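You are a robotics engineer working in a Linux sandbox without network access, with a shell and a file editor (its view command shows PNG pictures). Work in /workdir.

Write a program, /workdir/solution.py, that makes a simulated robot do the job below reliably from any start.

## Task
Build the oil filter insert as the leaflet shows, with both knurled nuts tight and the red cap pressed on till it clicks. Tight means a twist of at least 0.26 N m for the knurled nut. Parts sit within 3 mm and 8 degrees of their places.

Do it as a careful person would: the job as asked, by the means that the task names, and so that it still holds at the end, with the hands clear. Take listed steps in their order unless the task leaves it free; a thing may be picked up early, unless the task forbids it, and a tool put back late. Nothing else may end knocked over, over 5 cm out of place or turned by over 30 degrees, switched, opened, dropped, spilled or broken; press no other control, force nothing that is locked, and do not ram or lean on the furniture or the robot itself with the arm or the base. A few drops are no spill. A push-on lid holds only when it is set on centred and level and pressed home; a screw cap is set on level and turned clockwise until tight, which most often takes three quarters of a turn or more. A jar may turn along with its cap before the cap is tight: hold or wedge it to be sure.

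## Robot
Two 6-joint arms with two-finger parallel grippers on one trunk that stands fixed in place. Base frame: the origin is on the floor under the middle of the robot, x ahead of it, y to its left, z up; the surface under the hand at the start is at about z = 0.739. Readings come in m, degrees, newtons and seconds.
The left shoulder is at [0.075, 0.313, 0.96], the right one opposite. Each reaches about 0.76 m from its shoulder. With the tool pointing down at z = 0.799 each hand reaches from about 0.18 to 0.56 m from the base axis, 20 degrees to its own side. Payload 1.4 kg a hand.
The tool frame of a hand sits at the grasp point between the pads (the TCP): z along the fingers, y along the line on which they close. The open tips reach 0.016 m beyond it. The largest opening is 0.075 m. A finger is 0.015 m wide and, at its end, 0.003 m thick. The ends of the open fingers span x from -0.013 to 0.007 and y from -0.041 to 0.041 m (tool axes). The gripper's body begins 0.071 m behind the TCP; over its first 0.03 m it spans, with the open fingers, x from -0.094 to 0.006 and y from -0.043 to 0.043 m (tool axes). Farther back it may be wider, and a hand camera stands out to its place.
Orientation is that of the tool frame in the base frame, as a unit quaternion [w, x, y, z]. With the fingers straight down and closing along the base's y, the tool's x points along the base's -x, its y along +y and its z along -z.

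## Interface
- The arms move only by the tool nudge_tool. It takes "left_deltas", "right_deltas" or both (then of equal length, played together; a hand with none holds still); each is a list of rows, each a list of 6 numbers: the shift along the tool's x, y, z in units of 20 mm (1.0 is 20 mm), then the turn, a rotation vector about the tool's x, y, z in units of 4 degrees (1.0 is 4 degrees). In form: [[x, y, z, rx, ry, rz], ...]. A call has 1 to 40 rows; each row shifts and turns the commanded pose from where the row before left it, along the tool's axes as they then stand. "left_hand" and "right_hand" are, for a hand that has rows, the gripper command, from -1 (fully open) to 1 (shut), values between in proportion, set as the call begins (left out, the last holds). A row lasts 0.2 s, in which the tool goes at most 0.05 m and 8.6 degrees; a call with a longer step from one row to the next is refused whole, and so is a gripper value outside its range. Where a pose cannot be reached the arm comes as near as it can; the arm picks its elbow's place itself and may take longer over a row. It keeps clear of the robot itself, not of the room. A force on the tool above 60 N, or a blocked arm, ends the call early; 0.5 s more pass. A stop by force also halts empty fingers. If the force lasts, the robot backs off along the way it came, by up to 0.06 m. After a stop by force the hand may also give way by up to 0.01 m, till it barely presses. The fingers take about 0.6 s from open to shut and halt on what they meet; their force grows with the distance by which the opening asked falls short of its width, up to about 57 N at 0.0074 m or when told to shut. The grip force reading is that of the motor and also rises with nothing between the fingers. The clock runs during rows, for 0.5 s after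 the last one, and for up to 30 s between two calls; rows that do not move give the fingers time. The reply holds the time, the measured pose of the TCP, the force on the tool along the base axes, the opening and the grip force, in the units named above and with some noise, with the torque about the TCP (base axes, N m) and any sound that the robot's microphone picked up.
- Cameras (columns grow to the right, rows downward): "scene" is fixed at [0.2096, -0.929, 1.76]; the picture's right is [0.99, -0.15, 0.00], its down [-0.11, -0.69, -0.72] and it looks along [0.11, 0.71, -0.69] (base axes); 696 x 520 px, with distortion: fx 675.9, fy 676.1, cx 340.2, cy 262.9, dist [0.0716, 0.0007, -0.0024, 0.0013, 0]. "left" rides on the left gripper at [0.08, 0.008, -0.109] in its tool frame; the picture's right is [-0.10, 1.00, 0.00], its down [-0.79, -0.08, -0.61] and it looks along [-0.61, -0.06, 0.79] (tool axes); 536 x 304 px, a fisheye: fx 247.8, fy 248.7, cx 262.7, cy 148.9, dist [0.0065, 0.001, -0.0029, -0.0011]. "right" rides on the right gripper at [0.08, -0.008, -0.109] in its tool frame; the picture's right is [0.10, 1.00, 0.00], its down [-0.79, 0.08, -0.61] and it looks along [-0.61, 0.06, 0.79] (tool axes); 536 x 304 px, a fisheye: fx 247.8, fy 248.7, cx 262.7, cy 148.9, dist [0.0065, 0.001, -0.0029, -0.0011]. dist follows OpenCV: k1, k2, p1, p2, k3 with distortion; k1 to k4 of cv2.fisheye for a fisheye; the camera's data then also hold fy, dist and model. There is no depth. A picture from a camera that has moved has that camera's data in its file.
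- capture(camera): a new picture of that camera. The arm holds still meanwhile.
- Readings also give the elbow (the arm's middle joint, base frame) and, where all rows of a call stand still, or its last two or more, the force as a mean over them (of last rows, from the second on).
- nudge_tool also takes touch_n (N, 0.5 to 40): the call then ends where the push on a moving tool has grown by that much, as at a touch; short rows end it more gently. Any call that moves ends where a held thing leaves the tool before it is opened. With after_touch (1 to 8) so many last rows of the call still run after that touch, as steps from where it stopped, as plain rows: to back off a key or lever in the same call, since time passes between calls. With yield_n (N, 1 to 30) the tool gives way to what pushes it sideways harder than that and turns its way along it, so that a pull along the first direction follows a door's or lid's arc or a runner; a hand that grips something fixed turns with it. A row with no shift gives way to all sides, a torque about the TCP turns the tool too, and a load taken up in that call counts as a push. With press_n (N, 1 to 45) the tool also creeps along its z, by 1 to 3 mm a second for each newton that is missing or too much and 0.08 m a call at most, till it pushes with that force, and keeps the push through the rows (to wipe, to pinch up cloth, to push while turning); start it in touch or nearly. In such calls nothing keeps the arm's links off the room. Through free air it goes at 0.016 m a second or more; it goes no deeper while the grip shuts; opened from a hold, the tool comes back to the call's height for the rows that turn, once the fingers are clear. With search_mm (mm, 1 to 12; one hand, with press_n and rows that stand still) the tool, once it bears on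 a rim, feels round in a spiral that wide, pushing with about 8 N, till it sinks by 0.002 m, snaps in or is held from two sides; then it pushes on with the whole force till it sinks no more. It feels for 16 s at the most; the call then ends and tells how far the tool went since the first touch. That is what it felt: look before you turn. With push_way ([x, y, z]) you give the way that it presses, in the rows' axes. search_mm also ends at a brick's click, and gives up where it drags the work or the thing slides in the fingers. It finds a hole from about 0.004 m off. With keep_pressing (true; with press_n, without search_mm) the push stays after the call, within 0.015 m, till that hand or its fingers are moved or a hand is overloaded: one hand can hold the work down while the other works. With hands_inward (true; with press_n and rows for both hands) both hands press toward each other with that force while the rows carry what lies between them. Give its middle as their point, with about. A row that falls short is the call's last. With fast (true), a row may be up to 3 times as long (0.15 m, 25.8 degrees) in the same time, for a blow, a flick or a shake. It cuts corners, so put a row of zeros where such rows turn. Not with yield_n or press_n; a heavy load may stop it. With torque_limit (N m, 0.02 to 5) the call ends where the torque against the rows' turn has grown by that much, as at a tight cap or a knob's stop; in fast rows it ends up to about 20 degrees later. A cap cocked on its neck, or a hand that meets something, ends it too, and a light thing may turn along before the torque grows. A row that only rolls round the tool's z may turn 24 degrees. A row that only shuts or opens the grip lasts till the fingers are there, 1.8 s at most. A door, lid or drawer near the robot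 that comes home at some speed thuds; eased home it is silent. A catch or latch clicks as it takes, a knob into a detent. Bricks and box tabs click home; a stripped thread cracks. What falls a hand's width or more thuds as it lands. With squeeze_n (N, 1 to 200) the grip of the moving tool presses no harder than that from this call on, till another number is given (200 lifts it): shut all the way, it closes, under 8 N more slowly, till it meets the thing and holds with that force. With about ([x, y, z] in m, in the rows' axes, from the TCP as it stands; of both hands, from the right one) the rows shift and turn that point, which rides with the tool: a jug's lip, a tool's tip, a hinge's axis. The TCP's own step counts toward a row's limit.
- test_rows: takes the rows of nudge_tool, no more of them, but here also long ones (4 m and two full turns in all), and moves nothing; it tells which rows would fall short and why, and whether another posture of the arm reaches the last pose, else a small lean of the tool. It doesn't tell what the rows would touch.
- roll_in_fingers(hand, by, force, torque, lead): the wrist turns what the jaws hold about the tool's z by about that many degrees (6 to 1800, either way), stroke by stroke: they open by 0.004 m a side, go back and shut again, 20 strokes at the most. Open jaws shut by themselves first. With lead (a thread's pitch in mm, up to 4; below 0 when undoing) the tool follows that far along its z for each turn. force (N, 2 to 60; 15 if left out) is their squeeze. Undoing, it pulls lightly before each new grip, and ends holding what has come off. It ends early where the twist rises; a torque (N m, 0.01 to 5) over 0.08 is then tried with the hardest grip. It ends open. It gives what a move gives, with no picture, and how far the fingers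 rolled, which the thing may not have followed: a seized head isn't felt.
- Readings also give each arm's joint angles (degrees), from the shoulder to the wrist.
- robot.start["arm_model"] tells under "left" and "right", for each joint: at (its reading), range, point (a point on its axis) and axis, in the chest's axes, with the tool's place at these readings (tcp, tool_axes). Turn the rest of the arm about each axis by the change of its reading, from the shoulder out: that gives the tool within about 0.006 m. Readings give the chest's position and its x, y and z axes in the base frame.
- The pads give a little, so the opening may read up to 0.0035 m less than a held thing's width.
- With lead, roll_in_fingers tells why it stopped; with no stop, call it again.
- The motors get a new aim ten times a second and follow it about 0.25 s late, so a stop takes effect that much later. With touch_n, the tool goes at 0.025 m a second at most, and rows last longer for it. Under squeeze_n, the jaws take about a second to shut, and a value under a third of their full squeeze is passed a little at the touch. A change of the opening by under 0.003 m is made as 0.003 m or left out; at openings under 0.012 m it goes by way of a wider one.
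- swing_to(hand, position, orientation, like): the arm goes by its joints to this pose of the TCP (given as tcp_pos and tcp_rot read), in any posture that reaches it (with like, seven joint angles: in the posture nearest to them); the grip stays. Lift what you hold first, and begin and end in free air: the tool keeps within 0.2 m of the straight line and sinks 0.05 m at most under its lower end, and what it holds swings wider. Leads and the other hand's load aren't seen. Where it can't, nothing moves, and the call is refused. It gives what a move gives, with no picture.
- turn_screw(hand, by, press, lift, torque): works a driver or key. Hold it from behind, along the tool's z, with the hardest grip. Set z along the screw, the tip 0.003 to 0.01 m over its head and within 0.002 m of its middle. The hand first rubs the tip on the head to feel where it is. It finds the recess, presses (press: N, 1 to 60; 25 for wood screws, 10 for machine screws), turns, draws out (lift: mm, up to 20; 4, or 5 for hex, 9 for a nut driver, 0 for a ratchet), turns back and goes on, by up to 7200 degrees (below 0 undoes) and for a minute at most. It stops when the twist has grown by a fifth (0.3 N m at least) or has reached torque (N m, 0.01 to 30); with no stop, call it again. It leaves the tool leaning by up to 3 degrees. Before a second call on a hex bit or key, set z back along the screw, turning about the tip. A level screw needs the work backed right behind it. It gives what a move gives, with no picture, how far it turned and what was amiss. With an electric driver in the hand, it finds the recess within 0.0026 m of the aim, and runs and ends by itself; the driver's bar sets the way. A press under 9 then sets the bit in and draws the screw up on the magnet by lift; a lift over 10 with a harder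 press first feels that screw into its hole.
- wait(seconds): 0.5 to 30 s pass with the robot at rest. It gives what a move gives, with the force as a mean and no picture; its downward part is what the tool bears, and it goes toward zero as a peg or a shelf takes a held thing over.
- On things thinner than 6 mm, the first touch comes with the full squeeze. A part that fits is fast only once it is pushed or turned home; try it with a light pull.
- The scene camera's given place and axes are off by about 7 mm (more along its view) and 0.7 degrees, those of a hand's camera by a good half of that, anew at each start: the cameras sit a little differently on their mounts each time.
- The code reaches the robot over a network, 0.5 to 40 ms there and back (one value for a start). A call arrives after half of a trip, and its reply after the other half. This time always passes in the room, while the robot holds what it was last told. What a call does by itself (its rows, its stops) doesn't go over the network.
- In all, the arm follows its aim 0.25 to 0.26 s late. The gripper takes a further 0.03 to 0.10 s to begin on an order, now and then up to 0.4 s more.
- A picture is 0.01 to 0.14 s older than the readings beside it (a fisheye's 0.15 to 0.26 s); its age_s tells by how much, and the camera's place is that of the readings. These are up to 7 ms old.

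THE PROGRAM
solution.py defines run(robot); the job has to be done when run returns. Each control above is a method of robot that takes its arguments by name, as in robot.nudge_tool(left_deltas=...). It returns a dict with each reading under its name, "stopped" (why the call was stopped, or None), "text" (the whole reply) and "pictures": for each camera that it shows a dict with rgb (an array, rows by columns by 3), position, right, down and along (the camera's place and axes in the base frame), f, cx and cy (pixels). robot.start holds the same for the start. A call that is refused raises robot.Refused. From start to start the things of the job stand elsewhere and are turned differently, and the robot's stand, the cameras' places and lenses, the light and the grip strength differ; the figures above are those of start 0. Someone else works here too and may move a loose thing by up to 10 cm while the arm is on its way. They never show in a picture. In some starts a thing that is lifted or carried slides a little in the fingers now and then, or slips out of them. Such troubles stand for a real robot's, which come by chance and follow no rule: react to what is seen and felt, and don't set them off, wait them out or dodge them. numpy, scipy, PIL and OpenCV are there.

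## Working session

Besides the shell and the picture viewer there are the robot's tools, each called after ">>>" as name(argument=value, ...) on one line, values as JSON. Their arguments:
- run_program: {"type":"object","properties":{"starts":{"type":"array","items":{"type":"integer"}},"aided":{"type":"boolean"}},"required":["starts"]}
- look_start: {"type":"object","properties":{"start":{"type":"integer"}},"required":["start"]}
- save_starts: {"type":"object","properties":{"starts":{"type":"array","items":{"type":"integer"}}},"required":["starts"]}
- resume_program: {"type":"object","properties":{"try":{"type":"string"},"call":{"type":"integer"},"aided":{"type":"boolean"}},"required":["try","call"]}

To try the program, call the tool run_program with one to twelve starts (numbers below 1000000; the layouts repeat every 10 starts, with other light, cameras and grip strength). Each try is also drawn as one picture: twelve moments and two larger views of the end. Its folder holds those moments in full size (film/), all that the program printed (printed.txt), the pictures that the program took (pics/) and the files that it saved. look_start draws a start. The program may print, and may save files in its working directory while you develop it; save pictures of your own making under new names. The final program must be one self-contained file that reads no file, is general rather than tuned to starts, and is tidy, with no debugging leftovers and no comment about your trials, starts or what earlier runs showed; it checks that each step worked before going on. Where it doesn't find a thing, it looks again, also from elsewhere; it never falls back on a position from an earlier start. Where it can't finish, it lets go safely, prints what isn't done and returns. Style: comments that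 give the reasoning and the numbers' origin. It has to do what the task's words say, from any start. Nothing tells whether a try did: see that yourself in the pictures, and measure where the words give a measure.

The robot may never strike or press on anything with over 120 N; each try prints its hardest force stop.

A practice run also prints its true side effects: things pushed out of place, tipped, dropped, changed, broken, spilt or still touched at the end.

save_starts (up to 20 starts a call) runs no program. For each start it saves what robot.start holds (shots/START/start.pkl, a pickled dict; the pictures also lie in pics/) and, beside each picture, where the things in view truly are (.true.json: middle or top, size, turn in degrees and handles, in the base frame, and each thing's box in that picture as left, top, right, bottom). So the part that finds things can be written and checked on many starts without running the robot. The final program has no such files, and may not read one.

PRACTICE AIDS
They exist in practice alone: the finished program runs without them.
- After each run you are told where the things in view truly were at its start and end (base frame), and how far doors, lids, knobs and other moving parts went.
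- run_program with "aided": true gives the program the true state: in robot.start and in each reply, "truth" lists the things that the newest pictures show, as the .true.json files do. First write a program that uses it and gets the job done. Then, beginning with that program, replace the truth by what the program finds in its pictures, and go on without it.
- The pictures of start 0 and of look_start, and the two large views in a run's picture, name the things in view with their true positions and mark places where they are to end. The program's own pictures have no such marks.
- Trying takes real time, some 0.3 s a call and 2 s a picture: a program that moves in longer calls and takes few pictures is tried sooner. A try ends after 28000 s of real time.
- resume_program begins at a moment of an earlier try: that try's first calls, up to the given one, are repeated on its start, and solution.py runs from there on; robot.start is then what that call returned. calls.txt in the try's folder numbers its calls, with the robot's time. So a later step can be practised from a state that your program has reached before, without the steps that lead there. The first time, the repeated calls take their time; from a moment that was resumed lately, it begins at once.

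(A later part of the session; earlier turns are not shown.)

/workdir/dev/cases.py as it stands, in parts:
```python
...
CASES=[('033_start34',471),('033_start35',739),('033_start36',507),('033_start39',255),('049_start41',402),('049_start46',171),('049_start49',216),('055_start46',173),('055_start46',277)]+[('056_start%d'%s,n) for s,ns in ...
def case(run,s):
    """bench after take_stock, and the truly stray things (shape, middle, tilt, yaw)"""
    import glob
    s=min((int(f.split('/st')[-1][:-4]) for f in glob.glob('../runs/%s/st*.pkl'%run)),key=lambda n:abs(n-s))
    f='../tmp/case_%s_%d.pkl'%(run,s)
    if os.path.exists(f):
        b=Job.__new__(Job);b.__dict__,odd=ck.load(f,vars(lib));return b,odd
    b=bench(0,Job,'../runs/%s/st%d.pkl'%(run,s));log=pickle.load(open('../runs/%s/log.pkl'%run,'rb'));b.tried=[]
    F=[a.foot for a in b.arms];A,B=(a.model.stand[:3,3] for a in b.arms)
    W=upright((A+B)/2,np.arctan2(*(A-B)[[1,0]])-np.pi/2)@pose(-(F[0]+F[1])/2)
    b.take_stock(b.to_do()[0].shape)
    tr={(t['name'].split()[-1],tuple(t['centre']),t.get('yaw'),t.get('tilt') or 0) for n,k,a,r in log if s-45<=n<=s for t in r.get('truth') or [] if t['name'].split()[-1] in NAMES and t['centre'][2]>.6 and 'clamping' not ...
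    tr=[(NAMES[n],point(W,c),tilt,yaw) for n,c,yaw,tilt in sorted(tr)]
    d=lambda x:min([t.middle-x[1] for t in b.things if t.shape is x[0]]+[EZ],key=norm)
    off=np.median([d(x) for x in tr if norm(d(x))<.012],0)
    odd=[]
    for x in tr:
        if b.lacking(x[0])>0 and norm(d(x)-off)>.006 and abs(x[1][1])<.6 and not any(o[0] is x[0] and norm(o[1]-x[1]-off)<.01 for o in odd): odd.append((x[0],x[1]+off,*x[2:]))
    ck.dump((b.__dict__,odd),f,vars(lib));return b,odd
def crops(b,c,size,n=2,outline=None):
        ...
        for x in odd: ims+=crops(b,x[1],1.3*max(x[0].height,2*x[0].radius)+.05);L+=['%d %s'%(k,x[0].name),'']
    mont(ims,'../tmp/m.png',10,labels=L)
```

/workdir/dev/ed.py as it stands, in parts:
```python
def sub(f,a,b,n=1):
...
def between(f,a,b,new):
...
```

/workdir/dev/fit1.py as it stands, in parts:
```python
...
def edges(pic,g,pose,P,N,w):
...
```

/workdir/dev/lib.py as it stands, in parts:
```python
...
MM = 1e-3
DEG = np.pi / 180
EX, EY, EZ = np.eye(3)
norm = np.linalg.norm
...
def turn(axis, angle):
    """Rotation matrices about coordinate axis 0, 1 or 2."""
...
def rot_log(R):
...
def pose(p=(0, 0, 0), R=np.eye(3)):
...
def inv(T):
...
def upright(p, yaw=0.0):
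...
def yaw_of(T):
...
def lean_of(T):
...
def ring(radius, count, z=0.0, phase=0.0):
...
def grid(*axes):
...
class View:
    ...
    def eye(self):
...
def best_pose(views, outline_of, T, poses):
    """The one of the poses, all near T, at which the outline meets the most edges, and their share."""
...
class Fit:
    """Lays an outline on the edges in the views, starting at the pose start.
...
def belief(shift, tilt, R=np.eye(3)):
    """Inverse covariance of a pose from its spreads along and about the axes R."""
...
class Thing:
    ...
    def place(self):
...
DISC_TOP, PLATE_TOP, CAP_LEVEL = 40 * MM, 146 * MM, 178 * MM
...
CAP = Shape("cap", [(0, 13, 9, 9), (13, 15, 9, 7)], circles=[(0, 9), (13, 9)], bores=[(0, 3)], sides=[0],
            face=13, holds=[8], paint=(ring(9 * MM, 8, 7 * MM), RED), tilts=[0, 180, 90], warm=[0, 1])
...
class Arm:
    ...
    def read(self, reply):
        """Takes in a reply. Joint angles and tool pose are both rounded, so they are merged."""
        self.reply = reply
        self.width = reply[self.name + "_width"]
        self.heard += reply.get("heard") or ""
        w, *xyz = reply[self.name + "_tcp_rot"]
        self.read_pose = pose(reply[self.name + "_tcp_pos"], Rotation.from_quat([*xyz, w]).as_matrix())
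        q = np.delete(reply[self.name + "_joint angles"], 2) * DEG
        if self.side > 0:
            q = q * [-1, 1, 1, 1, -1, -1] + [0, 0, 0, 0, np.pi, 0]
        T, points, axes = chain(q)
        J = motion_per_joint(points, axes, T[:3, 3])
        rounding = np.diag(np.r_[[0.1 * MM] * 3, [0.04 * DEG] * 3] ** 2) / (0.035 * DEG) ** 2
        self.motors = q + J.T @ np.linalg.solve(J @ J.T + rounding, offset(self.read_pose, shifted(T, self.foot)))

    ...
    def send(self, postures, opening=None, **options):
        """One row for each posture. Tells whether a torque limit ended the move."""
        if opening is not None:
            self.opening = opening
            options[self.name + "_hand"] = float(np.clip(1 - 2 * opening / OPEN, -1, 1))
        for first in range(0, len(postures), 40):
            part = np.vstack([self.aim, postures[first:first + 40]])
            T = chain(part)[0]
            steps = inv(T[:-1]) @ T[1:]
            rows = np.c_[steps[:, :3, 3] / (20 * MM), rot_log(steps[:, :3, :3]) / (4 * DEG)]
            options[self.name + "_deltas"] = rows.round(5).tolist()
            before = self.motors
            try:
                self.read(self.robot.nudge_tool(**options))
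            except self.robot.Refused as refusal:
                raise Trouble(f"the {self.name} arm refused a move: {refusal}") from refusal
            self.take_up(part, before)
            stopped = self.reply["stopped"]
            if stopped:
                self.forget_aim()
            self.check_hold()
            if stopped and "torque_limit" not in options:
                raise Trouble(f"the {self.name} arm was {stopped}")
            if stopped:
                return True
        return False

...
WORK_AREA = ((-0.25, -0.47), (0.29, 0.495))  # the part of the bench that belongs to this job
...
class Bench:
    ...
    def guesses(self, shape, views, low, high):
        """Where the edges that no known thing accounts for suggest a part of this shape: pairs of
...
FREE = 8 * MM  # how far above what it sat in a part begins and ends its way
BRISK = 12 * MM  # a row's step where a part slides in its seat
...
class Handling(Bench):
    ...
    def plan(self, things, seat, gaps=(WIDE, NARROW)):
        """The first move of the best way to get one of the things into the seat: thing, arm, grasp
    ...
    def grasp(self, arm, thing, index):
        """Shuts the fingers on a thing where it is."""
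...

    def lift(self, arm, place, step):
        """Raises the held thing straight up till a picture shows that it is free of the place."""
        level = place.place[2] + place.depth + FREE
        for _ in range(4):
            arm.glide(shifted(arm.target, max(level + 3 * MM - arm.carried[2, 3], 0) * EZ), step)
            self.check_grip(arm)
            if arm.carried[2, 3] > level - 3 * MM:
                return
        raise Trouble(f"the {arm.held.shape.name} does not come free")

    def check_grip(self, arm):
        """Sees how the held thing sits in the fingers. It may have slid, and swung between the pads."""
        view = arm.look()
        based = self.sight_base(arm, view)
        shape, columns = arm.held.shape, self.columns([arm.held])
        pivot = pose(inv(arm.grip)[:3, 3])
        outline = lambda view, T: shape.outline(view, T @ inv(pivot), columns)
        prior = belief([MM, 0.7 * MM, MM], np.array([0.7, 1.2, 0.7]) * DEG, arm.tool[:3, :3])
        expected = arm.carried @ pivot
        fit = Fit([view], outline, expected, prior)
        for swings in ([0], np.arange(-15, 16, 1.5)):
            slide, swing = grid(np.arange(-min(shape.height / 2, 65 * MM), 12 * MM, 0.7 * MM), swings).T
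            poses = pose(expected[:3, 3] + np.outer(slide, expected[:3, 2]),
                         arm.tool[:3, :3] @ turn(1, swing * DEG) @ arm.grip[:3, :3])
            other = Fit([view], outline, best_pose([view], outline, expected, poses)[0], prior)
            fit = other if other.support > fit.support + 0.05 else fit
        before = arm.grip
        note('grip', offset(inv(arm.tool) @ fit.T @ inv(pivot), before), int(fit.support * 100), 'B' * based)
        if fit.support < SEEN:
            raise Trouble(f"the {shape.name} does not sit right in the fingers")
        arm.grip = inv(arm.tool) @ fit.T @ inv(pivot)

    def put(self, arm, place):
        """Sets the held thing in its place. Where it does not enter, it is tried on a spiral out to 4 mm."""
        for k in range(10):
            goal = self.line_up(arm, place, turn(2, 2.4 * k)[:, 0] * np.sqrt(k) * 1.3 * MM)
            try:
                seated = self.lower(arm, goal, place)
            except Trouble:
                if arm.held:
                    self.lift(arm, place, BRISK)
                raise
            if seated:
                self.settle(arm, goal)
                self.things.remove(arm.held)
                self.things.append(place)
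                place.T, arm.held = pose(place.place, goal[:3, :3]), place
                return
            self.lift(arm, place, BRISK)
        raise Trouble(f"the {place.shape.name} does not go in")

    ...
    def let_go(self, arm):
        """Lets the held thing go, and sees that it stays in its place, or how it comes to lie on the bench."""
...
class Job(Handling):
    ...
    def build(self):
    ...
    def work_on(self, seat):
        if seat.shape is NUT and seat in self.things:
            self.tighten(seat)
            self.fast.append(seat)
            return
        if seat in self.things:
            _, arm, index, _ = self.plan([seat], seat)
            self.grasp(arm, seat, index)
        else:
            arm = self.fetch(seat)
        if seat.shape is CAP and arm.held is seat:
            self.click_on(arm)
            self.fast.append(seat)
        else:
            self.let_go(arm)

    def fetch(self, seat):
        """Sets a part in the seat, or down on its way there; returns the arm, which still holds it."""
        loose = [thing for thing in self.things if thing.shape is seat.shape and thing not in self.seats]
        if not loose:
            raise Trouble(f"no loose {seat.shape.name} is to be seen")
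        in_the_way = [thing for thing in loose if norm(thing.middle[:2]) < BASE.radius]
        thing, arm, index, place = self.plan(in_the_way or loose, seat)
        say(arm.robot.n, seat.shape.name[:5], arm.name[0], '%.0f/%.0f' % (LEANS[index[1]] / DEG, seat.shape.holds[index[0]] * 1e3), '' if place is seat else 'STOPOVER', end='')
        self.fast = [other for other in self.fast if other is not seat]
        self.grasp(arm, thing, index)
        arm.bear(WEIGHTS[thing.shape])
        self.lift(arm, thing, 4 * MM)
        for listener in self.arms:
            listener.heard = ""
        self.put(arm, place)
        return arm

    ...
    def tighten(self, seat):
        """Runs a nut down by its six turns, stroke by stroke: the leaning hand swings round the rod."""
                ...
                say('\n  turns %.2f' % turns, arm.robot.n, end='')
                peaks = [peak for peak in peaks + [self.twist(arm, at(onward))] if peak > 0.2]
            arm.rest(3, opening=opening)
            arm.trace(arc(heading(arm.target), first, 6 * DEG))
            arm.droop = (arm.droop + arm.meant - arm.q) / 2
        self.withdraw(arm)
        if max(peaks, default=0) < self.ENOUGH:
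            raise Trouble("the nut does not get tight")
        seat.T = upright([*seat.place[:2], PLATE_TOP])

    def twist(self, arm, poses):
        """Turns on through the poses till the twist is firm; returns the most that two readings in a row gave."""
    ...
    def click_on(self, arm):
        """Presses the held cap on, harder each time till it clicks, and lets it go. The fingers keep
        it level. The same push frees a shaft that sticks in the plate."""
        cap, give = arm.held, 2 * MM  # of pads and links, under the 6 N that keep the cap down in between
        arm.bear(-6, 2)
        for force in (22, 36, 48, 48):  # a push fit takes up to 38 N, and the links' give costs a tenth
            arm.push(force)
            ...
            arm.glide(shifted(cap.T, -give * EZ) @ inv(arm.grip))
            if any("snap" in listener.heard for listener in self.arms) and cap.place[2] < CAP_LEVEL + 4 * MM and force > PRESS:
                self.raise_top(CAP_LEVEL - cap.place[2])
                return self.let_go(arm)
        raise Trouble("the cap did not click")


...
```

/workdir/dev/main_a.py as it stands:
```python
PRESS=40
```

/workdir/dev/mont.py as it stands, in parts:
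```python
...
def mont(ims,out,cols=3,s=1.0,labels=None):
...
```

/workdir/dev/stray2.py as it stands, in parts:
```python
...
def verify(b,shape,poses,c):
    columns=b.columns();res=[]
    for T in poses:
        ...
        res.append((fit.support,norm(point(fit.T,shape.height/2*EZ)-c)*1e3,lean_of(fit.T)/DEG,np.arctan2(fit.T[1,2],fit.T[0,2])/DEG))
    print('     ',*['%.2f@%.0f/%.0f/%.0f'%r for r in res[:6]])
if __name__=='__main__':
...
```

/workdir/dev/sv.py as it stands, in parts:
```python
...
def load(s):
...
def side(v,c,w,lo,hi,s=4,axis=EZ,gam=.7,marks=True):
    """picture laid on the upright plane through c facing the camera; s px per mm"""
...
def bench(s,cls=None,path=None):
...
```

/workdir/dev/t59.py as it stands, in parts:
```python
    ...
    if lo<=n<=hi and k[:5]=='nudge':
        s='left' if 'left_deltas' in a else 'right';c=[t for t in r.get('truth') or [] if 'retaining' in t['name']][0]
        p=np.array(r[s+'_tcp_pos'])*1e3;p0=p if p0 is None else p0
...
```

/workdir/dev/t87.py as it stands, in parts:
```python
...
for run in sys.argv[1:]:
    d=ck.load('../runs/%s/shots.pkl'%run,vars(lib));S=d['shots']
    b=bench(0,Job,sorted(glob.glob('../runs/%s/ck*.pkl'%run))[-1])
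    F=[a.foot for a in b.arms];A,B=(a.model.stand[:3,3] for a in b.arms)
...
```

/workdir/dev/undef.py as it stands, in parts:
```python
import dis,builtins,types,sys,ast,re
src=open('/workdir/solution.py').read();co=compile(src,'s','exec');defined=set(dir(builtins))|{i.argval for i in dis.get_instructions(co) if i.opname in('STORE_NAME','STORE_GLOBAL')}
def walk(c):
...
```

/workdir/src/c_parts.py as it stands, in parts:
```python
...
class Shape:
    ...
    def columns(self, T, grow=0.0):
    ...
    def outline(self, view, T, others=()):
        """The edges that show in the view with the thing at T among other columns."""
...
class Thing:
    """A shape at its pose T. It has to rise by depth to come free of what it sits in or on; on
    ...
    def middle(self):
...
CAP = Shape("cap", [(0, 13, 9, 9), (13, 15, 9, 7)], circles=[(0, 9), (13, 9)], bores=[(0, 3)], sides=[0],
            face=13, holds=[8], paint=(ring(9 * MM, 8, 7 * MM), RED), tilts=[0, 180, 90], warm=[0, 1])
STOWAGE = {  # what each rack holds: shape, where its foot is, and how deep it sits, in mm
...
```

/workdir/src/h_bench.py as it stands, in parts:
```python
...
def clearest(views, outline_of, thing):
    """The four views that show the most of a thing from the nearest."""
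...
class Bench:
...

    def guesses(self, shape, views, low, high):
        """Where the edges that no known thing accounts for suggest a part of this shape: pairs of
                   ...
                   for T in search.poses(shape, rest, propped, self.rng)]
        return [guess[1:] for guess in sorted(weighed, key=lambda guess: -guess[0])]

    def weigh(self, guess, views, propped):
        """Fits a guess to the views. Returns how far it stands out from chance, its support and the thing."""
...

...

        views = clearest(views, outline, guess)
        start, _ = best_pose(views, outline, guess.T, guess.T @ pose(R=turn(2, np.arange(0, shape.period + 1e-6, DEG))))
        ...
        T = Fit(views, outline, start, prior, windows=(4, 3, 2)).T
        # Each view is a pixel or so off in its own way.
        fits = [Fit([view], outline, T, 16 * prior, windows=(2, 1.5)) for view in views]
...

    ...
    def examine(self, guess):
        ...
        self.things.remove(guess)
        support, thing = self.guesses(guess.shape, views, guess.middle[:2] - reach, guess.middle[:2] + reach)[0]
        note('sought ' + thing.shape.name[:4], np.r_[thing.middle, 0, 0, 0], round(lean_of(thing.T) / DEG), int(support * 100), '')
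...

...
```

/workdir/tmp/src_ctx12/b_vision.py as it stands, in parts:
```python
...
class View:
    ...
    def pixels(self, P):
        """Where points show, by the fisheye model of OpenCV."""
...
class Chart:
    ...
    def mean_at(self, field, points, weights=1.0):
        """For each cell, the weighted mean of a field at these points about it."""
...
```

```bash
cd /workdir/dev; cat > t88.py <<'E'
"""one close examination: RUN:n ..."""
from cases import *
import sys,glob
ims=[];L=[]
for arg in sys.argv[1:]:
    run,n=arg.split(':');S=ck.load('../runs/%s/shots.pkl'%run,vars(lib))['shots'];i=[s['n'] for s in S].index(int(n))
    b=bench(0,Job,sorted(glob.glob('../runs/%s/ck*.pkl'%run))[-1])
    for a in b.arms: a.held=None
    g=Thing(*S[i]['things'][-1]);b.things=[Thing(*t) for t in S[i]['things'][:-1]];V=[]
    for s in S[i:i+3]: s['view'].T=s['T0'];V.append(s['view'])
    r=g.shape.height/4+15*MM;b.views=V
    for seed in range(3):
        b.rng=np.random.default_rng(seed);G=b.guesses(g.shape,V,g.middle[:2]-r,g.middle[:2]+r)
        print(arg,*['%.0f/%.0f/%.0f'%(s*100,lean_of(t.T)/DEG,np.arctan2(t.T[1,2],t.T[0,2])/DEG) for s,t in G[:6]])
    t=G[0][1];ims+=crops(b,t.middle,1.1*max(t.shape.height,2*t.shape.radius)+.02,3,lambda v:t.shape.outline(v,t.T,b.columns()));L+=[arg,'','']
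mont(ims,'../tmp/m.png',6,labels=L)
E
python3 t88.py 056_start52:522 056_start52:331 056_start58:670 056_start50:708
```

```text
056_start52:522 71/78/93 63/101/-87 58/100/-88 45/82/91 41/100/-87 51/91/-93
056_start52:522 72/78/93 64/102/-87 58/80/93 58/101/-88 43/81/92 52/93/-92
056_start52:522 72/78/93 64/102/-87 59/101/-88 59/79/93 67/101/-88 45/82/91
056_start52:331 60/92/46 38/90/-131 47/90/46 37/92/47 37/93/-133 46/93/45
056_start52:331 60/92/46 48/95/47 37/92/-132 36/93/-133 36/94/39 34/93/-131
056_start52:331 48/92/47 49/95/47 38/93/41 37/90/-130 37/91/-130 46/93/46
056_start58:670 46/89/48 45/95/25 59/161/17 43/90/48 41/91/-175 40/70/64
056_start58:670 43/90/49 43/89/53 53/175/63 41/69/50 51/136/51 49/136/46
056_start58:670 64/24/-79 42/89/49 41/72/45 40/90/13 40/94/43 39/95/44
056_start50:708 0/1/161 0/1/-103 0/1/-66 0/0/-86 0/1/54 0/1/-12
056_start50:708 26/10/-26 0/1/-1 0/0/-55 0/0/154 0/1/-77 0/1/3
056_start50:708 0/1/-2 0/0/149 0/0/59 0/1/142 0/2/-14 0/0/-120
```

View /workdir/tmp/m.png

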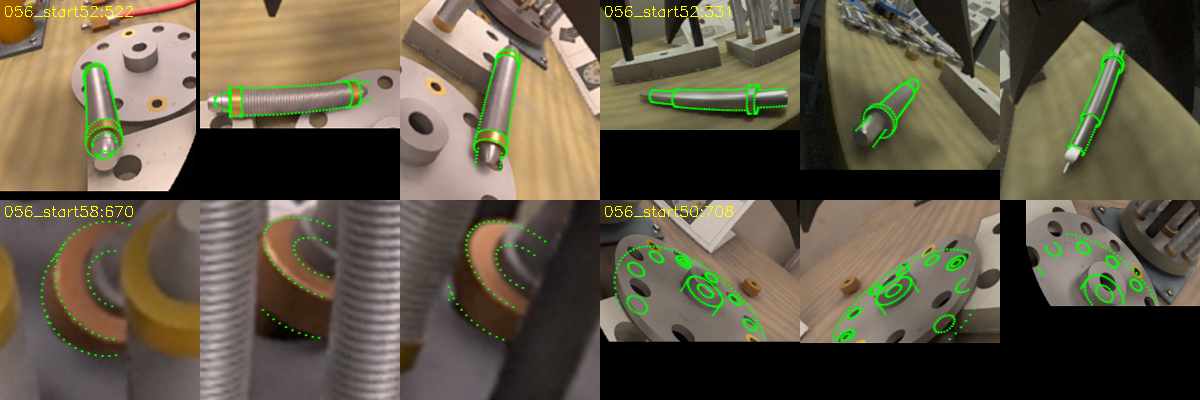

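```bash
cd /workdir/dev; cat > t89.py <<'E'
from cases import *
import sys,glob
ims=[];L=[]
for arg,want in (('056_start52:522',102),('056_start55:394',None),('056_start53:356',None)):
    run,n=arg.split(':');S=ck.load('../runs/%s/shots.pkl'%run,vars(lib))['shots'];i=[s['n'] for s in S].index(int(n))
    b=bench(0,Job,sorted(glob.glob('../runs/%s/ck*.pkl'%run))[-1])
    for a in b.arms: a.held=None
    t=Thing(*S[i+3]['things'][-1]);print(t.shape.name,lean_of(t.T)/DEG)
    for s in S[i:i+3]:
        v=s['view'];v.T=s['T0']
        e=v.eye-t.middle
        if abs(e@t.T[:3,2])/norm(e)<.6: ims.append(side(v,t.place,20,-6,168,4,t.T[:3,2]));L.append('')
cv2.imwrite('../tmp/m.png',np.hstack(ims))
E
python3 t89.py
```

```text
candle 102.2048053746307
candle 89.6625482348854
shaft 92.50747876725424
```

View /workdir/tmp/m.png

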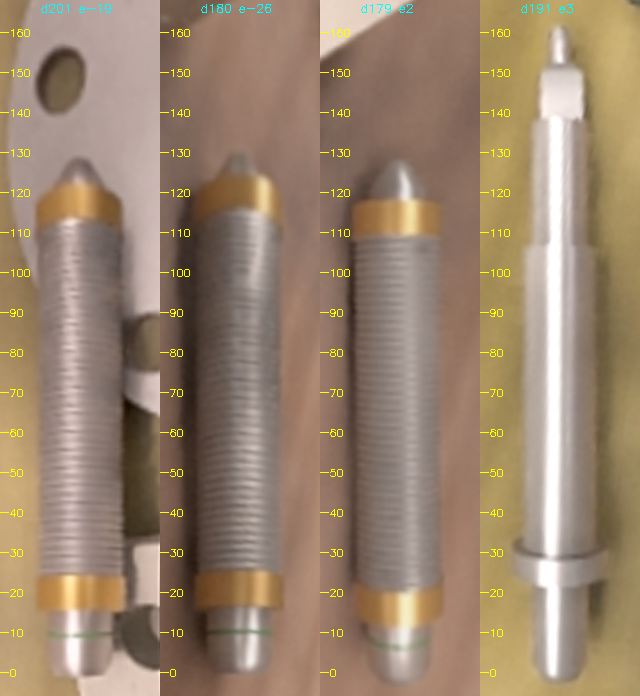

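```bash
cd /workdir/dev; cat > e1.py <<'E'
from ed import *
between('src/h_bench.py','        views = clearest(views, outline, guess)','        # Each view is a pixel','''        views, T = clearest(views, outline, guess), guess.T
        prior = belief(2 * MM, [(2 + 6 * propped) * DEG] * 2 + [2 * DEG if shape.period else 1e-4], T[:3, :3])
        # The rim, by which it was guessed, tells little about a slide along the axis or a spin round it.
        changes = np.vstack([pose(np.outer(np.arange(-8, 8.1, 0.5) * MM, EZ)), pose(R=turn(2, np.arange(0, shape.period + 1e-6, DEG)))])
        for windows in ((6, 3), (3, 2)):
            T = Fit(views, outline, best_pose(views, outline, T, T @ changes)[0], prior, windows=windows).T
''')
sub('src/h_bench.py','''    def guesses(self, shape, views, low, high):''','''    def guesses(self, shape, views, low, high, earlier=()):''')
sub('src/h_bench.py','''        return [guess[1:] for guess in''','''        weighed += [self.weigh(guess, views, 1) for guess in earlier]
        return [guess[1:] for guess in''')
sub('src/h_bench.py','''guess.middle[:2] + reach)[0]''','''guess.middle[:2] + reach, [guess])[0]''')
E
python3 e1.py; ./build.sh main_a.py; sed -i 's/g.middle\[:2\]+r)/g.middle[:2]+r,[g])/' t87.py t88.py;  python3 t88.py 056_start52:522 056_start52:331 056_start58:670 056_start50:708 056_start55:394 056_start52:215
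```

```text
2209 solution.py
ATTR? fit any 1706
056_start52:522 79/102/-87 79/102/-87 79/102/-87 72/78/93 72/77/93 72/78/93
056_start52:522 79/102/-87 79/102/-87 79/102/-87 72/78/93 71/78/93 72/78/93
056_start52:522 79/102/-87 79/102/-87 79/102/-87 72/78/93 72/78/93 71/78/93
056_start52:331 60/92/46 40/91/-131 40/91/47 38/93/-132 46/93/46 36/95/39
056_start52:331 60/92/46 52/94/48 51/95/47 40/93/-132 40/94/42 39/94/-130
056_start52:331 60/92/46 51/95/47 41/90/-130 38/93/41 37/90/-130 37/94/41
056_start58:670 65/24/-80 49/91/41 49/91/42 47/10/-93 46/7/-95 61/162/13
056_start58:670 50/90/45 59/136/38 58/136/38 48/8/-98 47/90/43 47/6/-96
056_start58:670 63/24/-79 47/90/45 47/8/-105 46/90/44 46/7/-95 45/9/-93
056_start50:708 27/2/-52 35/11/1 0/1/-94 0/0/-10 0/0/170 0/2/-54
056_start50:708 88/10/-3 24/0/37 0/1/-146 0/1/77 0/2/106 0/2/144
056_start50:708 48/9/-4 38/10/0 37/3/-22 33/13/-2 0/1/-38 0/0/0
056_start55:394 72/90/113 72/90/113 72/90/113 66/90/-67 72/90/113 50/89/-67
056_start55:394 72/90/113 72/90/113 72/90/113 66/90/-67 72/90/113 49/89/-67
056_start55:394 72/90/113 72/90/113 66/90/-67 66/90/-67 72/90/113 55/90/115
056_start52:215 59/0/90 58/0/90 57/0/85 57/0/86 58/0/82 58/0/91
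056_start52:215 58/0/91 58/0/91 57/0/84 57/0/85 59/0/94 58/0/87
056_start52:215 58/0/86 58/0/89 57/0/88 57/0/87 58/0/88 58/0/86
```

```bash
cd /workdir/dev; cat > t79.py <<'E'
from cases import *
import sys
for k in map(int,sys.argv[1:]):
    b,odd=case(*CASES[k])
    for shape in {x[0] for x in odd}:
        C=[x for x in odd if x[0] is shape]
        t0=time.time();G=b.guesses(shape,b.views,*WORK_AREA);keep=[]
        for s,g in G:
            if all(norm(g.middle-o.middle)>.03 for _,o in keep): keep.append((s,g))
        print(k,shape.name,*[x[2] for x in C],'|',*['%.0f@%.0f/%.0f'%(s*100,min(norm(g.middle-x[1]) for x in C)*1e3,lean_of(g.T)/DEG) for s,g in keep[:3]],'%.0fs'%(time.time()-t0),flush=True)
import resource;print(99,resource.getrusage(0).ru_maxrss/1e3)
E
python3 t79.py $(seq 0 2 26) > ../tmp/a.txt & python3 t79.py $(seq 1 2 26) > ../tmp/b.txt; wait; cat ../tmp/a.txt ../tmp/b.txt | sort -n | paste - - 
```

```text
0 bush 0 | 86@0/1 43@477/64 43@468/102 22s	0 shaft 92 | 53@13/88 51@19/89 55@842/34 14s
1 bush 68 | 59@3/71 52@495/12 52@482/137 21s	1 candle 90 90 | 72@6/90 57@555/140 45@69/94 13s
1 cap 0 | 0@80/18 0@213/93 0@146/84 15s	1 shaft 92 | 54@6/91 40@188/3 39@29/95 14s
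1 top plate 173 | 0@18/7 8s	2 bush 68 | 74@3/68 53@382/15 50@385/106 22s
3 bush 68 | 78@0/68 63@216/163 50@522/15 22s	3 shaft 92 | 64@4/91 69@34/83 56@30/92 14s
4 candle 90 | 62@7/86 49@584/39 39@459/3 13s	5 bush 90 | 70@4/90 56@468/63 52@496/17 22s
6 bush 25 | 85@1/24 29@304/159 21s	7 bush 90 | 52@450/15 51@5/169 48@485/85 21s
8 shaft 92 | 58@4/95 55@242/37 42@284/93 14s	9 candle 0 | 88@3/0 49@685/96 34@212/88 14s
10 top plate 10 | 92@1/10 9s	11 shaft 0 | 77@2/0 64@499/38 59@535/111 14s
12 candle 102 | 76@4/102 60@225/113 55@205/119 13s	13 cap 0 | 76@2/178 0@483/92 15s
14 bush 76 | 74@5/75 43@532/95 50@503/86 22s	15 shaft 0 | 81@5/0 42@354/92 42@405/88 15s
16 candle 0 | 81@5/0 53@167/97 55@245/133 14s	17 gear 138 | 42@174/54 27@372/29 24@299/1 7s
18 cap 0 | 94@1/1 0@482/10 0@227/178 15s	19 bush 68 | 72@11/69 47@305/101 23@324/172 23s
20 candle 0 90 0 0 | 65@18/90 50@42/49 27@317/9 14s	21 bush 68 | 71@4/68 53@514/68 40@507/89 23s
22 bush 90 | 79@3/89 53@601/13 45@611/78 23s	23 shaft 0 | 75@3/0 62@746/115 51@531/93 14s
24 bush 0 | 88@1/0 48@499/91 30@198/176 23s	25 bush 25 | 53@526/118 53@456/65 51@512/73 22s
25 shaft 29 | 47@434/88 45@414/98 52@404/41 14s	99 283.004
99 286.14	
```

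```bash
cd /workdir; python3 - <<'E'
import sys;sys.path.insert(0,'dev')
from ed import *
sub('src/c_parts.py','ring(9 * MM, 8, 7 * MM)','ring(5 * MM, 8, 9 * MM)')
E
grep -hE "^[0-9]+ cap [lr]" runs/049_*/log.txt runs/05[0-5]*/log.txt runs/056_start55/log.txt | sed -E 's/ seen.* end / end /' | cut -c1-220; cd dev; python3 t28.py 056_start59 796 804 | cut -c1-250
```

```text
776 cap l 25/8  end 0.3,-0.5,1.2 askew 0.08 22 -0.1,0.3,-1.4 snap 36 -0.2,0.5,-1.4 snap 48 0.1,0.8,-1.6 snap seen -0.1,0.6,0.0 89
810 cap l 35/8  end 1.4,-1.2,0.4 askew 0.34 22 0.5,-0.1,-1.9 snap 36 0.5,-0.4,-1.8 snap 48 0.6,-0.2,-1.7 snap seen -1.0,-0.4,-0.0 91
769 cap l 15/8  end 1.3,-0.2,-0.2 askew 0.19 22 1.1,0.9,-1.6 snap 36 0.4,-0.1,-1.3 snap 48 0.8,0.3,-1.2 snap seen 1.0,1.0,-0.3 89
767 cap l 25/8  end -0.0,-0.5,0.4 askew 0.23 22 -1.9,1.2,-4.2 snap TROUBLE 792 the left arm was stopped in row 11 (left hand): the force on the tool passed its limit at 114 N (the readings are from after the stop); the c
774 cap l 25/8  end -0.1,-0.3,0.1 askew 0.41 22 -0.5,0.6,-0.6  36 -0.9,-0.1,-0.7  48 -1.0,-0.5,-1.7 snap seen -1.4,0.3,-0.1 83
789 cap l 30/8  end 0.2,-0.7,0.2 askew 0.35 22 -0.8,-0.7,-2.0 snap 36 -0.4,-0.1,-2.1 snap 48 -0.8,-0.6,-1.8 snap seen -0.6,0.0,-0.2 88
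963 cap r 35/8  end 0.6,0.5,0.5 askew 0.29 22 -0.4,0.2,-2.4 snap 36 -1.2,-0.3,-2.7 snap 48 -0.9,-0.1,-3.1 snap seen -1.3,-0.5,0.0 83
927 cap r 35/8  seen -0.3,0.0,-0.1 91 at -0.2,-0.9,-0.5 grip -0.4,0.3,0.2 81  DROP 939 [-150.  145.   27.] TROUBLE 941 the cap slipped out of the fingers
796 l 4 cmd [-0.2 -2.3 10.4] got [-0.5 -0.6  1.4] dq [ 0.   0.  -0.6  1.   0.   0. ] F [-1.1, 1.5, -0.9] w 16.6 
797 l 7 cmd [-22.1  15.3 -60.3] got [-2.3  0.7 -5.5] dq [ 0.1  0.2  0.3  0.4 -0.1 -0.3] F [2.4, -0.4, 4.0] w 16.6 
798 l 24 cmd [-7.2  5.1  3.1] got [ 1.3  0.5 -0.1] dq [-0.1  0.2 -0.5  0.5  0.   0.1] F [-0.8, 0.6, 3.8] w 16.6 
799 l 4 cmd [  1.8   2.9 -11. ] got [ 2.   0.2 -0.6] dq [-0.2  0.1  0.6 -1.6 -0.3  0.2] F [0.3, 0.3, 6.1] w 16.6 
800 l 34 cmd [-16.2  11.6   4.5] got [ 7.1 -6.9  4.2] dq [ 0.   0.7  1.2 -5.8 -0.4  0.2] F [-5.8, 4.1, 2.1] w 0.0 stopped in row 14 (left hand): the arm was blocked; the commanded pose is now the measured one
801 l 4 cmd [0. 0. 0.] got [-3.5  0.2 -5.3] dq [ 0.1  0.4 -1.7  3.9 -0.4 -0.1] F [2.5, -2.0, 1.2] w 10.1 
802 l 9 cmd [ 2.2 -2.7 43.9] got [-10.3   6.3  21.8] dq [-0.1 -0.9 -8.9 16.8 -0.5 -0.2] F [0.5, 0.9, -0.6] w 10.1 
803 l 25 cmd [-171.8  123.    69.2] got [-66.2 201.5   3.5] dq [-18.8  10.3 -34.7  76.9   6.1  53.9] F [-11.0, 3.8, -3.9] w 10.1 
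804 l 9 cmd [ 5.2  2.  16.3] got [ 5.8  3.7 15.6] dq [ 0.2 -6.5  7.4 -4.6  3.8 14.6] F [3.4, -0.5, 0.7] w 10.1 
```

```bash
cd /workdir/dev; cat > t90.py <<'E'
from sv import *
import sys
log=pickle.load(open('../runs/%s/log.pkl'%sys.argv[1],'rb'));T0=None
for n,k,a,r in log:
    if int(sys.argv[2])<=n<=int(sys.argv[3]) and k=='nudge_tool':
        h='left' if 'left_deltas' in a else 'right';D=np.eye(4)
        for row in a[h+'_deltas']: D=D@pose(np.array(row[:3])*.02,Rotation.from_rotvec(np.array(row[3:])*4*DEG).as_matrix())
        w,*x=r[h+'_tcp_rot'];T=pose(r[h+'_tcp_pos'],Rotation.from_quat([*x,w]).as_matrix())
        if T0 is not None:
            G=inv(T0)@T;print(n,'cmd',(D[:3,3]*1e3).round(),(rot_log(D[:3,:3])/DEG).round(),'got',(G[:3,3]*1e3).round(),(rot_log(G[:3,:3])/DEG).round(),np.round(r[h+'_joint angles']),r.get('text','')[:110].replace('\n',' '))
        T0=T
E
python3 t90.py 056_start59 796 805; python3 t90.py 056_start54 1210 1218
```

```text
797 cmd [66.  3.  1.] [-0. 11.  0.] got [ 6. -0.  1.] [0. 1. 0.] [35. 35.  0. 88. -3. 92.  3.] clock: 1527.6 left_tcp_pos: [0.5502, -0.0436, 0.9389] left_tcp_rot: [0.482, 0.236, 0.83, -0.153] left_ft_force
798 cmd [ 0. -0. -0.] [ 0. -0.  0.] got [-0.  1.  1.] [-0.  0. -0.] [35. 35.  0. 87. -3. 92.  3.] clock: 1533.0 left_tcp_pos: [0.5515, -0.0431, 0.9388] left_tcp_rot: [0.481, 0.234, 0.831, -0.152] left_ft_forc
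799 cmd [10.  4.  5.] [-0.  1. -1.] got [-0.  1.  2.] [ 0. -1. -0.] [35. 35.  0. 88. -4. 91.  3.] clock: 1534.3 left_tcp_pos: [0.5535, -0.0429, 0.9382] left_tcp_rot: [0.486, 0.231, 0.828, -0.156] left_ft_forc
800 cmd [ 0.  0. -0.] [-0. -0. -0.] got [-8. -2.  7.] [ 1. -4. -0.] [ 35.  36.   0.  89. -10.  91.   3.] clock: 1537.5 left_tcp_pos: [0.5606, -0.0498, 0.9424] left_tcp_rot: [0.513, 0.227, 0.81, -0.169] left_ft_force
801 cmd [0. 0. 0.] [0. 0. 0.] got [ 6. -2. -1.] [0. 3. 0.] [35. 36.  0. 87. -6. 91.  3.] clock: 1539.0 left_tcp_pos: [0.5571, -0.0496, 0.9371] left_tcp_rot: [0.493, 0.233, 0.822, -0.166] left_ft_forc
802 cmd [-38.  -3. -21.] [0. 2. 0.] got [-14.  -1. -21.] [-0.  7.  0.] [35. 36.  0. 78. 10. 90.  3.] clock: 1541.4 left_tcp_pos: [0.5468, -0.0433, 0.9589] left_tcp_rot: [0.442, 0.245, 0.85, -0.15] left_ft_force:
803 cmd [  88.  140. -153.] [-45.  42. -67.] got [  87.  132. -142.] [-42.  41. -63.] [16. 46.  0. 44. 87. 96. 57.] clock: 1546.6 left_tcp_pos: [0.4806, 0.1582, 0.9624] left_tcp_rot: [0.055, -0.346, 0.936, 0.027] left_ft_force
804 cmd [ -8.  -3. -15.] [  2.  -5. -15.] got [ -9.  -1. -15.] [  2.  -5. -15.] [ 16.  39.   0.  51.  83. 100.  71.] clock: 1549.3 left_tcp_pos: [0.4864, 0.1619, 0.978] left_tcp_rot: [0.104, -0.463, 0.88, 0.022] left_ft_force: 
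1211 cmd [0. 0. 0.] [-0. -0.  0.] got [-0. -0.  1.] [0. 0. 0.] [ 34.  19.   0. 115. -12.  89.   5.] clock: 2482.2 left_tcp_pos: [0.3411, 0.447, 1.0349] left_tcp_rot: [0.205, -0.197, 0.958, 0.038] left_ft_force:
1212 cmd [-1.  5. -2.] [-1. -1. -1.] got [ 1.  2. -1.] [-0. -0. -1.] [ 34.  19.   0. 116. -13.  89.   4.] clock: 2483.6 left_tcp_pos: [0.3411, 0.447, 1.0349] left_tcp_rot: [0.205, -0.197, 0.958, 0.038] left_ft_force:
1213 cmd [ 0. -0. -0.] [ 0. -0.  0.] got [ 3. -0. -2.] [0. 0. 0.] [ 34.  18.   0. 116. -13.  90.   4.] clock: 2486.6 left_tcp_pos: [0.3415, 0.4468, 1.0349] left_tcp_rot: [0.206, -0.196, 0.958, 0.038] left_ft_force
1214 cmd [0. 0. 0.] [0. 0. 0.] got [-2. -1.  2.] [-0.  0. -0.] [ 34.  19.   0. 115. -12.  90.   4.] clock: 2488.1 left_tcp_pos: [0.3416, 0.4467, 1.0349] left_tcp_rot: [0.206, -0.196, 0.958, 0.038] left_ft_force
1215 cmd [-44.   1. -23.] [ 0. -0. -0.] got [-25.  -0. -15.] [ 0.  3. -0.] [ 34.  17.   0. 108.   0.  90.   4.] clock: 2490.5 left_tcp_pos: [0.3416, 0.4467, 1.0349] left_tcp_rot: [0.206, -0.196, 0.958, 0.038] left_ft_force
1218 cmd [ 130. -305. -377.] [49. 28. 53.] got [ 128. -303. -378.] [49. 28. 53.] [-33.  -0.   0.  91.  68.  95.   4.] clock: 2497.9 left_tcp_pos: [0.3416, 0.4467, 1.0349] left_tcp_rot: [0.206, -0.196, 0.958, 0.038] left_ft_force
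```

```bash
cd /workdir; cat dev/main_f.py; ls runs | grep -E "^03[4-9]|^040"; for d in runs/03[5-9]_* runs/040_*; do echo == $d; cat $d/printed.txt | cut -c1-400 | head -12; done
```

```text
import os,json
RNG=np.random.default_rng(int.from_bytes(os.urandom(4),'little'))
def state(arm):
    T={t['name']:t for t in arm.reply['truth']};b,s=T['bronze bush'],T['drive shaft']
    return np.r_[(np.array(s['centre'])-b['centre'])*1e3-[0,0,69],b['yaw'],s['yaw'],s.get('tilt',0),b['centre'][2]*1e3,arm.width*1e3]
def record(*a):
    say(*a)
@hook(Job,'lower')
def _(old,b,arm,goal,place):
    if arm.held.shape is not SHAFT: return old(b,arm,goal,place)
    mouth=pose(13*MM*EZ)
    def at(level,a=0,side=0,tilt=0,c=0): return moved(goal@mouth,np.r_[side*MM*np.cos(a),side*MM*np.sin(a),level*MM,tilt*DEG*np.cos(c),tilt*DEG*np.sin(c),0])@inv(mouth)@inv(arm.grip)
    arm.approach(at(28.5),(6,4,2),EZ);arm.trace([at(z) for z in(26,24,22,20)])
    s0=last=state(arm);say('\nstart',s0)
    for k,tag in enumerate(open('/workdir/tmp/exp.txt').read().split()):
        tag=RNG.choice(tag.split('|'));a,c=RNG.uniform(0,6.28,2);t=2.5*('t' in tag);side=1.5 if 's' in tag else 3
        if tag[0]=='A': P=[at(z,a,side,t,c) for z in np.r_[20,20,np.linspace(20,1,17),np.linspace(1,20,17)]]
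        if tag[0]=='B': P=[at(z,a+i*.05,side,t,c) for i,z in enumerate([20]+[10,1,10,20]*9)]
        if tag[0]=='F': P=[at(z,a+i*.05,side,t,c) for i,z in enumerate([20]+[8,-4,-4,8,20]*7)]
        if tag[0]=='C': P=[at(5,a+x,side,t,c) for x in np.linspace(0,6.28,37)]
        if tag[0]=='D': P=[at(19,a+x,side,t,c) for x in np.linspace(0,6.28,37)]
        try: arm.trace(P)
        except Trouble as e: say(e)
        s=state(arm);ev=abs(wrap(s[3]-last[3],360))>6 or abs(wrap(s[4]-last[4],360))>2.5 or abs(s[6]-s0[6])>1.5
        say('X',tag,int(ev),s);last=s
        if abs(s[6]-s0[6])>1.5 or s[5]>5 or s[2]>25 or abs(s[7]-s0[7])>1 or arm.reply['stopped']: break
    raise KeyboardInterrupt
034_start31
034_start32
034_start33
034_start34
034_start38
034_start39
035_start33
036_start33
037_start33
038_start33
039_start33
040_start33
== runs/035_start33
== runs/036_start33
== runs/037_start33
== runs/038_start33
== runs/039_start33
== runs/040_start33
```

```bash
cd /workdir; for d in runs/03[5-9]_* runs/040_*; do echo == $d $(grep "^X" $d/log.txt | awk '{printf "%s%s ", $2, ($3==1?"!":"")}'); done; cat runs/03[5-9]_*/log.txt runs/040_*/log.txt | grep "^X" | awk '{n[$2]++; e[$2]+=$3} END{for(k in n) print k, e[k], n[k]}' | sort
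```

```text
== runs/035_start33 F F F B B F F B!
== runs/036_start33 Ct F! Ft Ft! B A!
== runs/037_start33 F C B At! Ct At!
== runs/038_start33 At At D Ft A B At A Ct F F!
== runs/039_start33 Ct B B! F!
== runs/040_start33 A D B C Ct C B D B B At Ft!
A 1 4
At 2 6
B 2 12
C 0 3
Ct 0 5
D 0 3
F 3 10
Ft 2 4
```

```bash
cd /workdir/dev; cat > e1.py <<'E'
from ed import *
between('src/k_job.py','        if seat in self.things:\n            _, arm','    def fetch(','''        if seat in self.things:
            _, arm, index, _ = self.plan([seat], seat)
            self.grasp(arm, seat, index)
            return self.click_on(arm)
        arm = self.fetch(seat)
        # A hand that leans far gives way at the wrist and cannot press; it takes the cap anew.
        if seat.shape is CAP and arm.held is seat and lean_of(arm.tool) > 138 * DEG:
            return self.click_on(arm)
        self.let_go(arm)

''')
sub('src/k_job.py','''            self.tighten(seat)
            self.fast.append(seat)
            return
''','''            return self.tighten(seat)
''')
sub('src/k_job.py','''        seat.T = upright([*seat.place[:2], PLATE_TOP])
''','''        seat.T = upright([*seat.place[:2], PLATE_TOP])
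        self.fast.append(seat)
''')
sub('src/k_job.py','''                return self.let_go(arm)
        raise''','''                self.fast.append(cap)
                return self.let_go(arm)
        raise''')
sub('src/j_job.py','''    def lift(self, arm, place, step):''','''    def lift(self, arm, place, step, spare=FREE):''')
sub('src/j_job.py','''place.place[2] + place.depth + FREE
''','''place.place[2] + place.depth + spare
''')
sub('src/j_job.py','''                    self.lift(arm, place, BRISK)
                raise''','''                    self.lift(arm, place, BRISK, 30 * MM)  # what is under it may have been jolted up
                raise''')
E
python3 e1.py; cat > strip.py <<'E'
import re
s=open('/workdir/dev/lib.py').read()
s=re.sub(r'(?m)^ *(note\(|say\(|before = arm\.grip).*\n','',s).replace('based = self','self').replace(' and force > PRESS','')
open('/workdir/solution.py','w').write(s)
print('long lines',[i+1 for i,l in enumerate(s.split('\n')) if len(l)>120])
E
cat > build.sh <<'E'
#!/bin/bash
# usage: build.sh [dev main]
cd /workdir; cat src/*.py > dev/lib.py; cp dev/lib.py solution.py
if [ -n "$1" ]; then cat dev/common.py dev/$1 >> solution.py; else python3 dev/strip.py; fi
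python3 -m py_compile solution.py && wc -l solution.py
python3 dev/undef.py
E
echo "PRESS=0" > main_a.py; ./build.sh; cd ..; cat src/a_basics.py | head -60; awk 'length>120' solution.py
```

```text
long lines [442, 1205, 1245, 1477, 1502, 1576]
2141 solution.py
ATTR? fit any 1700
"""Builds the oil filter insert: bush, shaft, 8 candles, 2 tubes, top plate, 2 nuts, gear, cap.

The arms' readings are several degrees off, so each arm first calibrates itself on the drilled
base, which is bolted to the bench. All later work is done in the base's frame, here "the world":
origin on the bench under the middle of the base, y along the line of the two tie rods, z up.
Parts are found and measured by laying their known outlines on the edges in the pictures.
The base is too far off for a hand that points straight down, so every grasp leans; a small
planner chooses the hand, its lean and its heading for reach and clearance.
Lengths are in metres and angles in radians, unless a name or a comment says otherwise.
"""
import collections
import contextlib
import functools
import itertools

import cv2
import numpy as np
from scipy.ndimage import gaussian_filter1d, maximum_filter
from scipy.spatial import ConvexHull
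from scipy.spatial.distance import cdist
from scipy.spatial.transform import Rotation

MM = 1e-3
DEG = np.pi / 180
EX, EY, EZ = np.eye(3)
norm = np.linalg.norm


class Trouble(Exception):
    """A step did not work out."""


# ---------------------------------------------------------------- geometry
# A pose is a 4 x 4 matrix; most helpers also take stacks of them.

def unit(v):
    return v / (norm(v, axis=-1, keepdims=True) + 1e-12)


def turn(axis, angle):
    """Rotation matrices about coordinate axis 0, 1 or 2."""
    angle = np.asarray(angle, float)
    i, j = (axis + 1) % 3, (axis + 2) % 3
    R = np.zeros(angle.shape + (3, 3))
    R[..., axis, axis] = 1
    R[..., i, i] = R[..., j, j] = np.cos(angle)
    R[..., j, i] = np.sin(angle)
    R[..., i, j] = -np.sin(angle)
    return R


def rot_exp(v):
    return cv2.Rodrigues(np.array(v, float))[0]


def rot_log(R):
    return Rotation.from_matrix(R).as_rotvec()


def pose(p=(0, 0, 0), R=np.eye(3)):
        return self.mean_at(self.edges.real, outline, normals.real) + self.mean_at(self.edges.imag, outline, normals.imag)
        busy = [sample(cv2.GaussianBlur(norm(contrasts(v, 0.5), axis=2), (0, 0), 6), v.pixels(self.spots)) for v in views]
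        guesses = np.c_[spots, rng.uniform(0, 2 * np.pi, count), rng.normal(0, [7 * MM, 20 * DEG], (count, 2)) * propped]
        changes = np.vstack([pose(np.outer(np.arange(-8, 8.1, 0.5) * MM, EZ)), pose(R=turn(2, np.arange(0, shape.period + 1e-6, DEG)))])
        support, thing = self.guesses(guess.shape, views, guess.middle[:2] - reach, guess.middle[:2] + reach, [guess])[0]
        fit = max((Fit([view], outline, upright(hub + rise * MM * EZ, yaw_of(gear.T) + yaw * DEG), prior, windows=(2, 1.5))
```

```bash
cd /workdir/dev; cat > e1.py <<'E'
from ed import *
sub('src/b_vision.py','''        return self.mean_at(self.edges.real, outline, normals.real) + self.mean_at(self.edges.imag, outline, normals.imag)''','''        return sum(self.mean_at(part(self.edges), outline, part(normals)) for part in (np.real, np.imag))''')
sub('src/h_a_search.py','''(0, 0), 6), v.pixels(self.spots)) for v in views]''','''(0, 0), 6), v.pixels(self.spots))
                for v in views]''')
sub('src/h_a_search.py','''        guesses = np.c_[spots, rng.uniform(0, 2 * np.pi, count), rng.normal(0, [7 * MM, 20 * DEG], (count, 2)) * propped]
''','''        props = rng.normal(0, [7 * MM, 20 * DEG], (count, 2)) * propped
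        guesses = np.c_[spots, rng.uniform(0, 2 * np.pi, count), props]
''')
sub('src/h_bench.py','''        changes = np.vstack([pose(np.outer(np.arange(-8, 8.1, 0.5) * MM, EZ)), pose(R=turn(2, np.arange(0, shape.period + 1e-6, DEG)))])
''','''        slides, spins = np.outer(np.arange(-8, 8.1, 0.5) * MM, EZ), turn(2, np.arange(0, shape.period + 1e-6, DEG))
        changes = np.vstack([pose(slides), pose(R=spins)])
''')
sub('src/h_bench.py','''        support, thing = self.guesses(guess.shape, views, guess.middle[:2] - reach, guess.middle[:2] + reach, [guess])[0]''','''        support, thing = self.guesses(guess.shape, views, *guess.middle[:2] + [[-reach], [reach]], [guess])[0]''')
sub('src/h_bench.py','''        fit = max((Fit([view], outline, upright(hub + rise * MM * EZ, yaw_of(gear.T) + yaw * DEG), prior, windows=(2, 1.5))
                   for rise, yaw in grid([0.5, 9.5], np.arange(-42, 43, 6))), key=lambda fit: fit.support)
''','''        starts = [upright(hub + rise * MM * EZ, yaw_of(gear.T) + yaw * DEG)
                  for rise, yaw in grid([0.5, 9.5], np.arange(-42, 43, 6))]
        fit = max((Fit([view], outline, T, prior, windows=(2, 1.5)) for T in starts), key=lambda fit: fit.support)
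''')
E
python3 e1.py; ./build.sh
```

```text
long lines []
2145 solution.py
ATTR? fit any 1704
```

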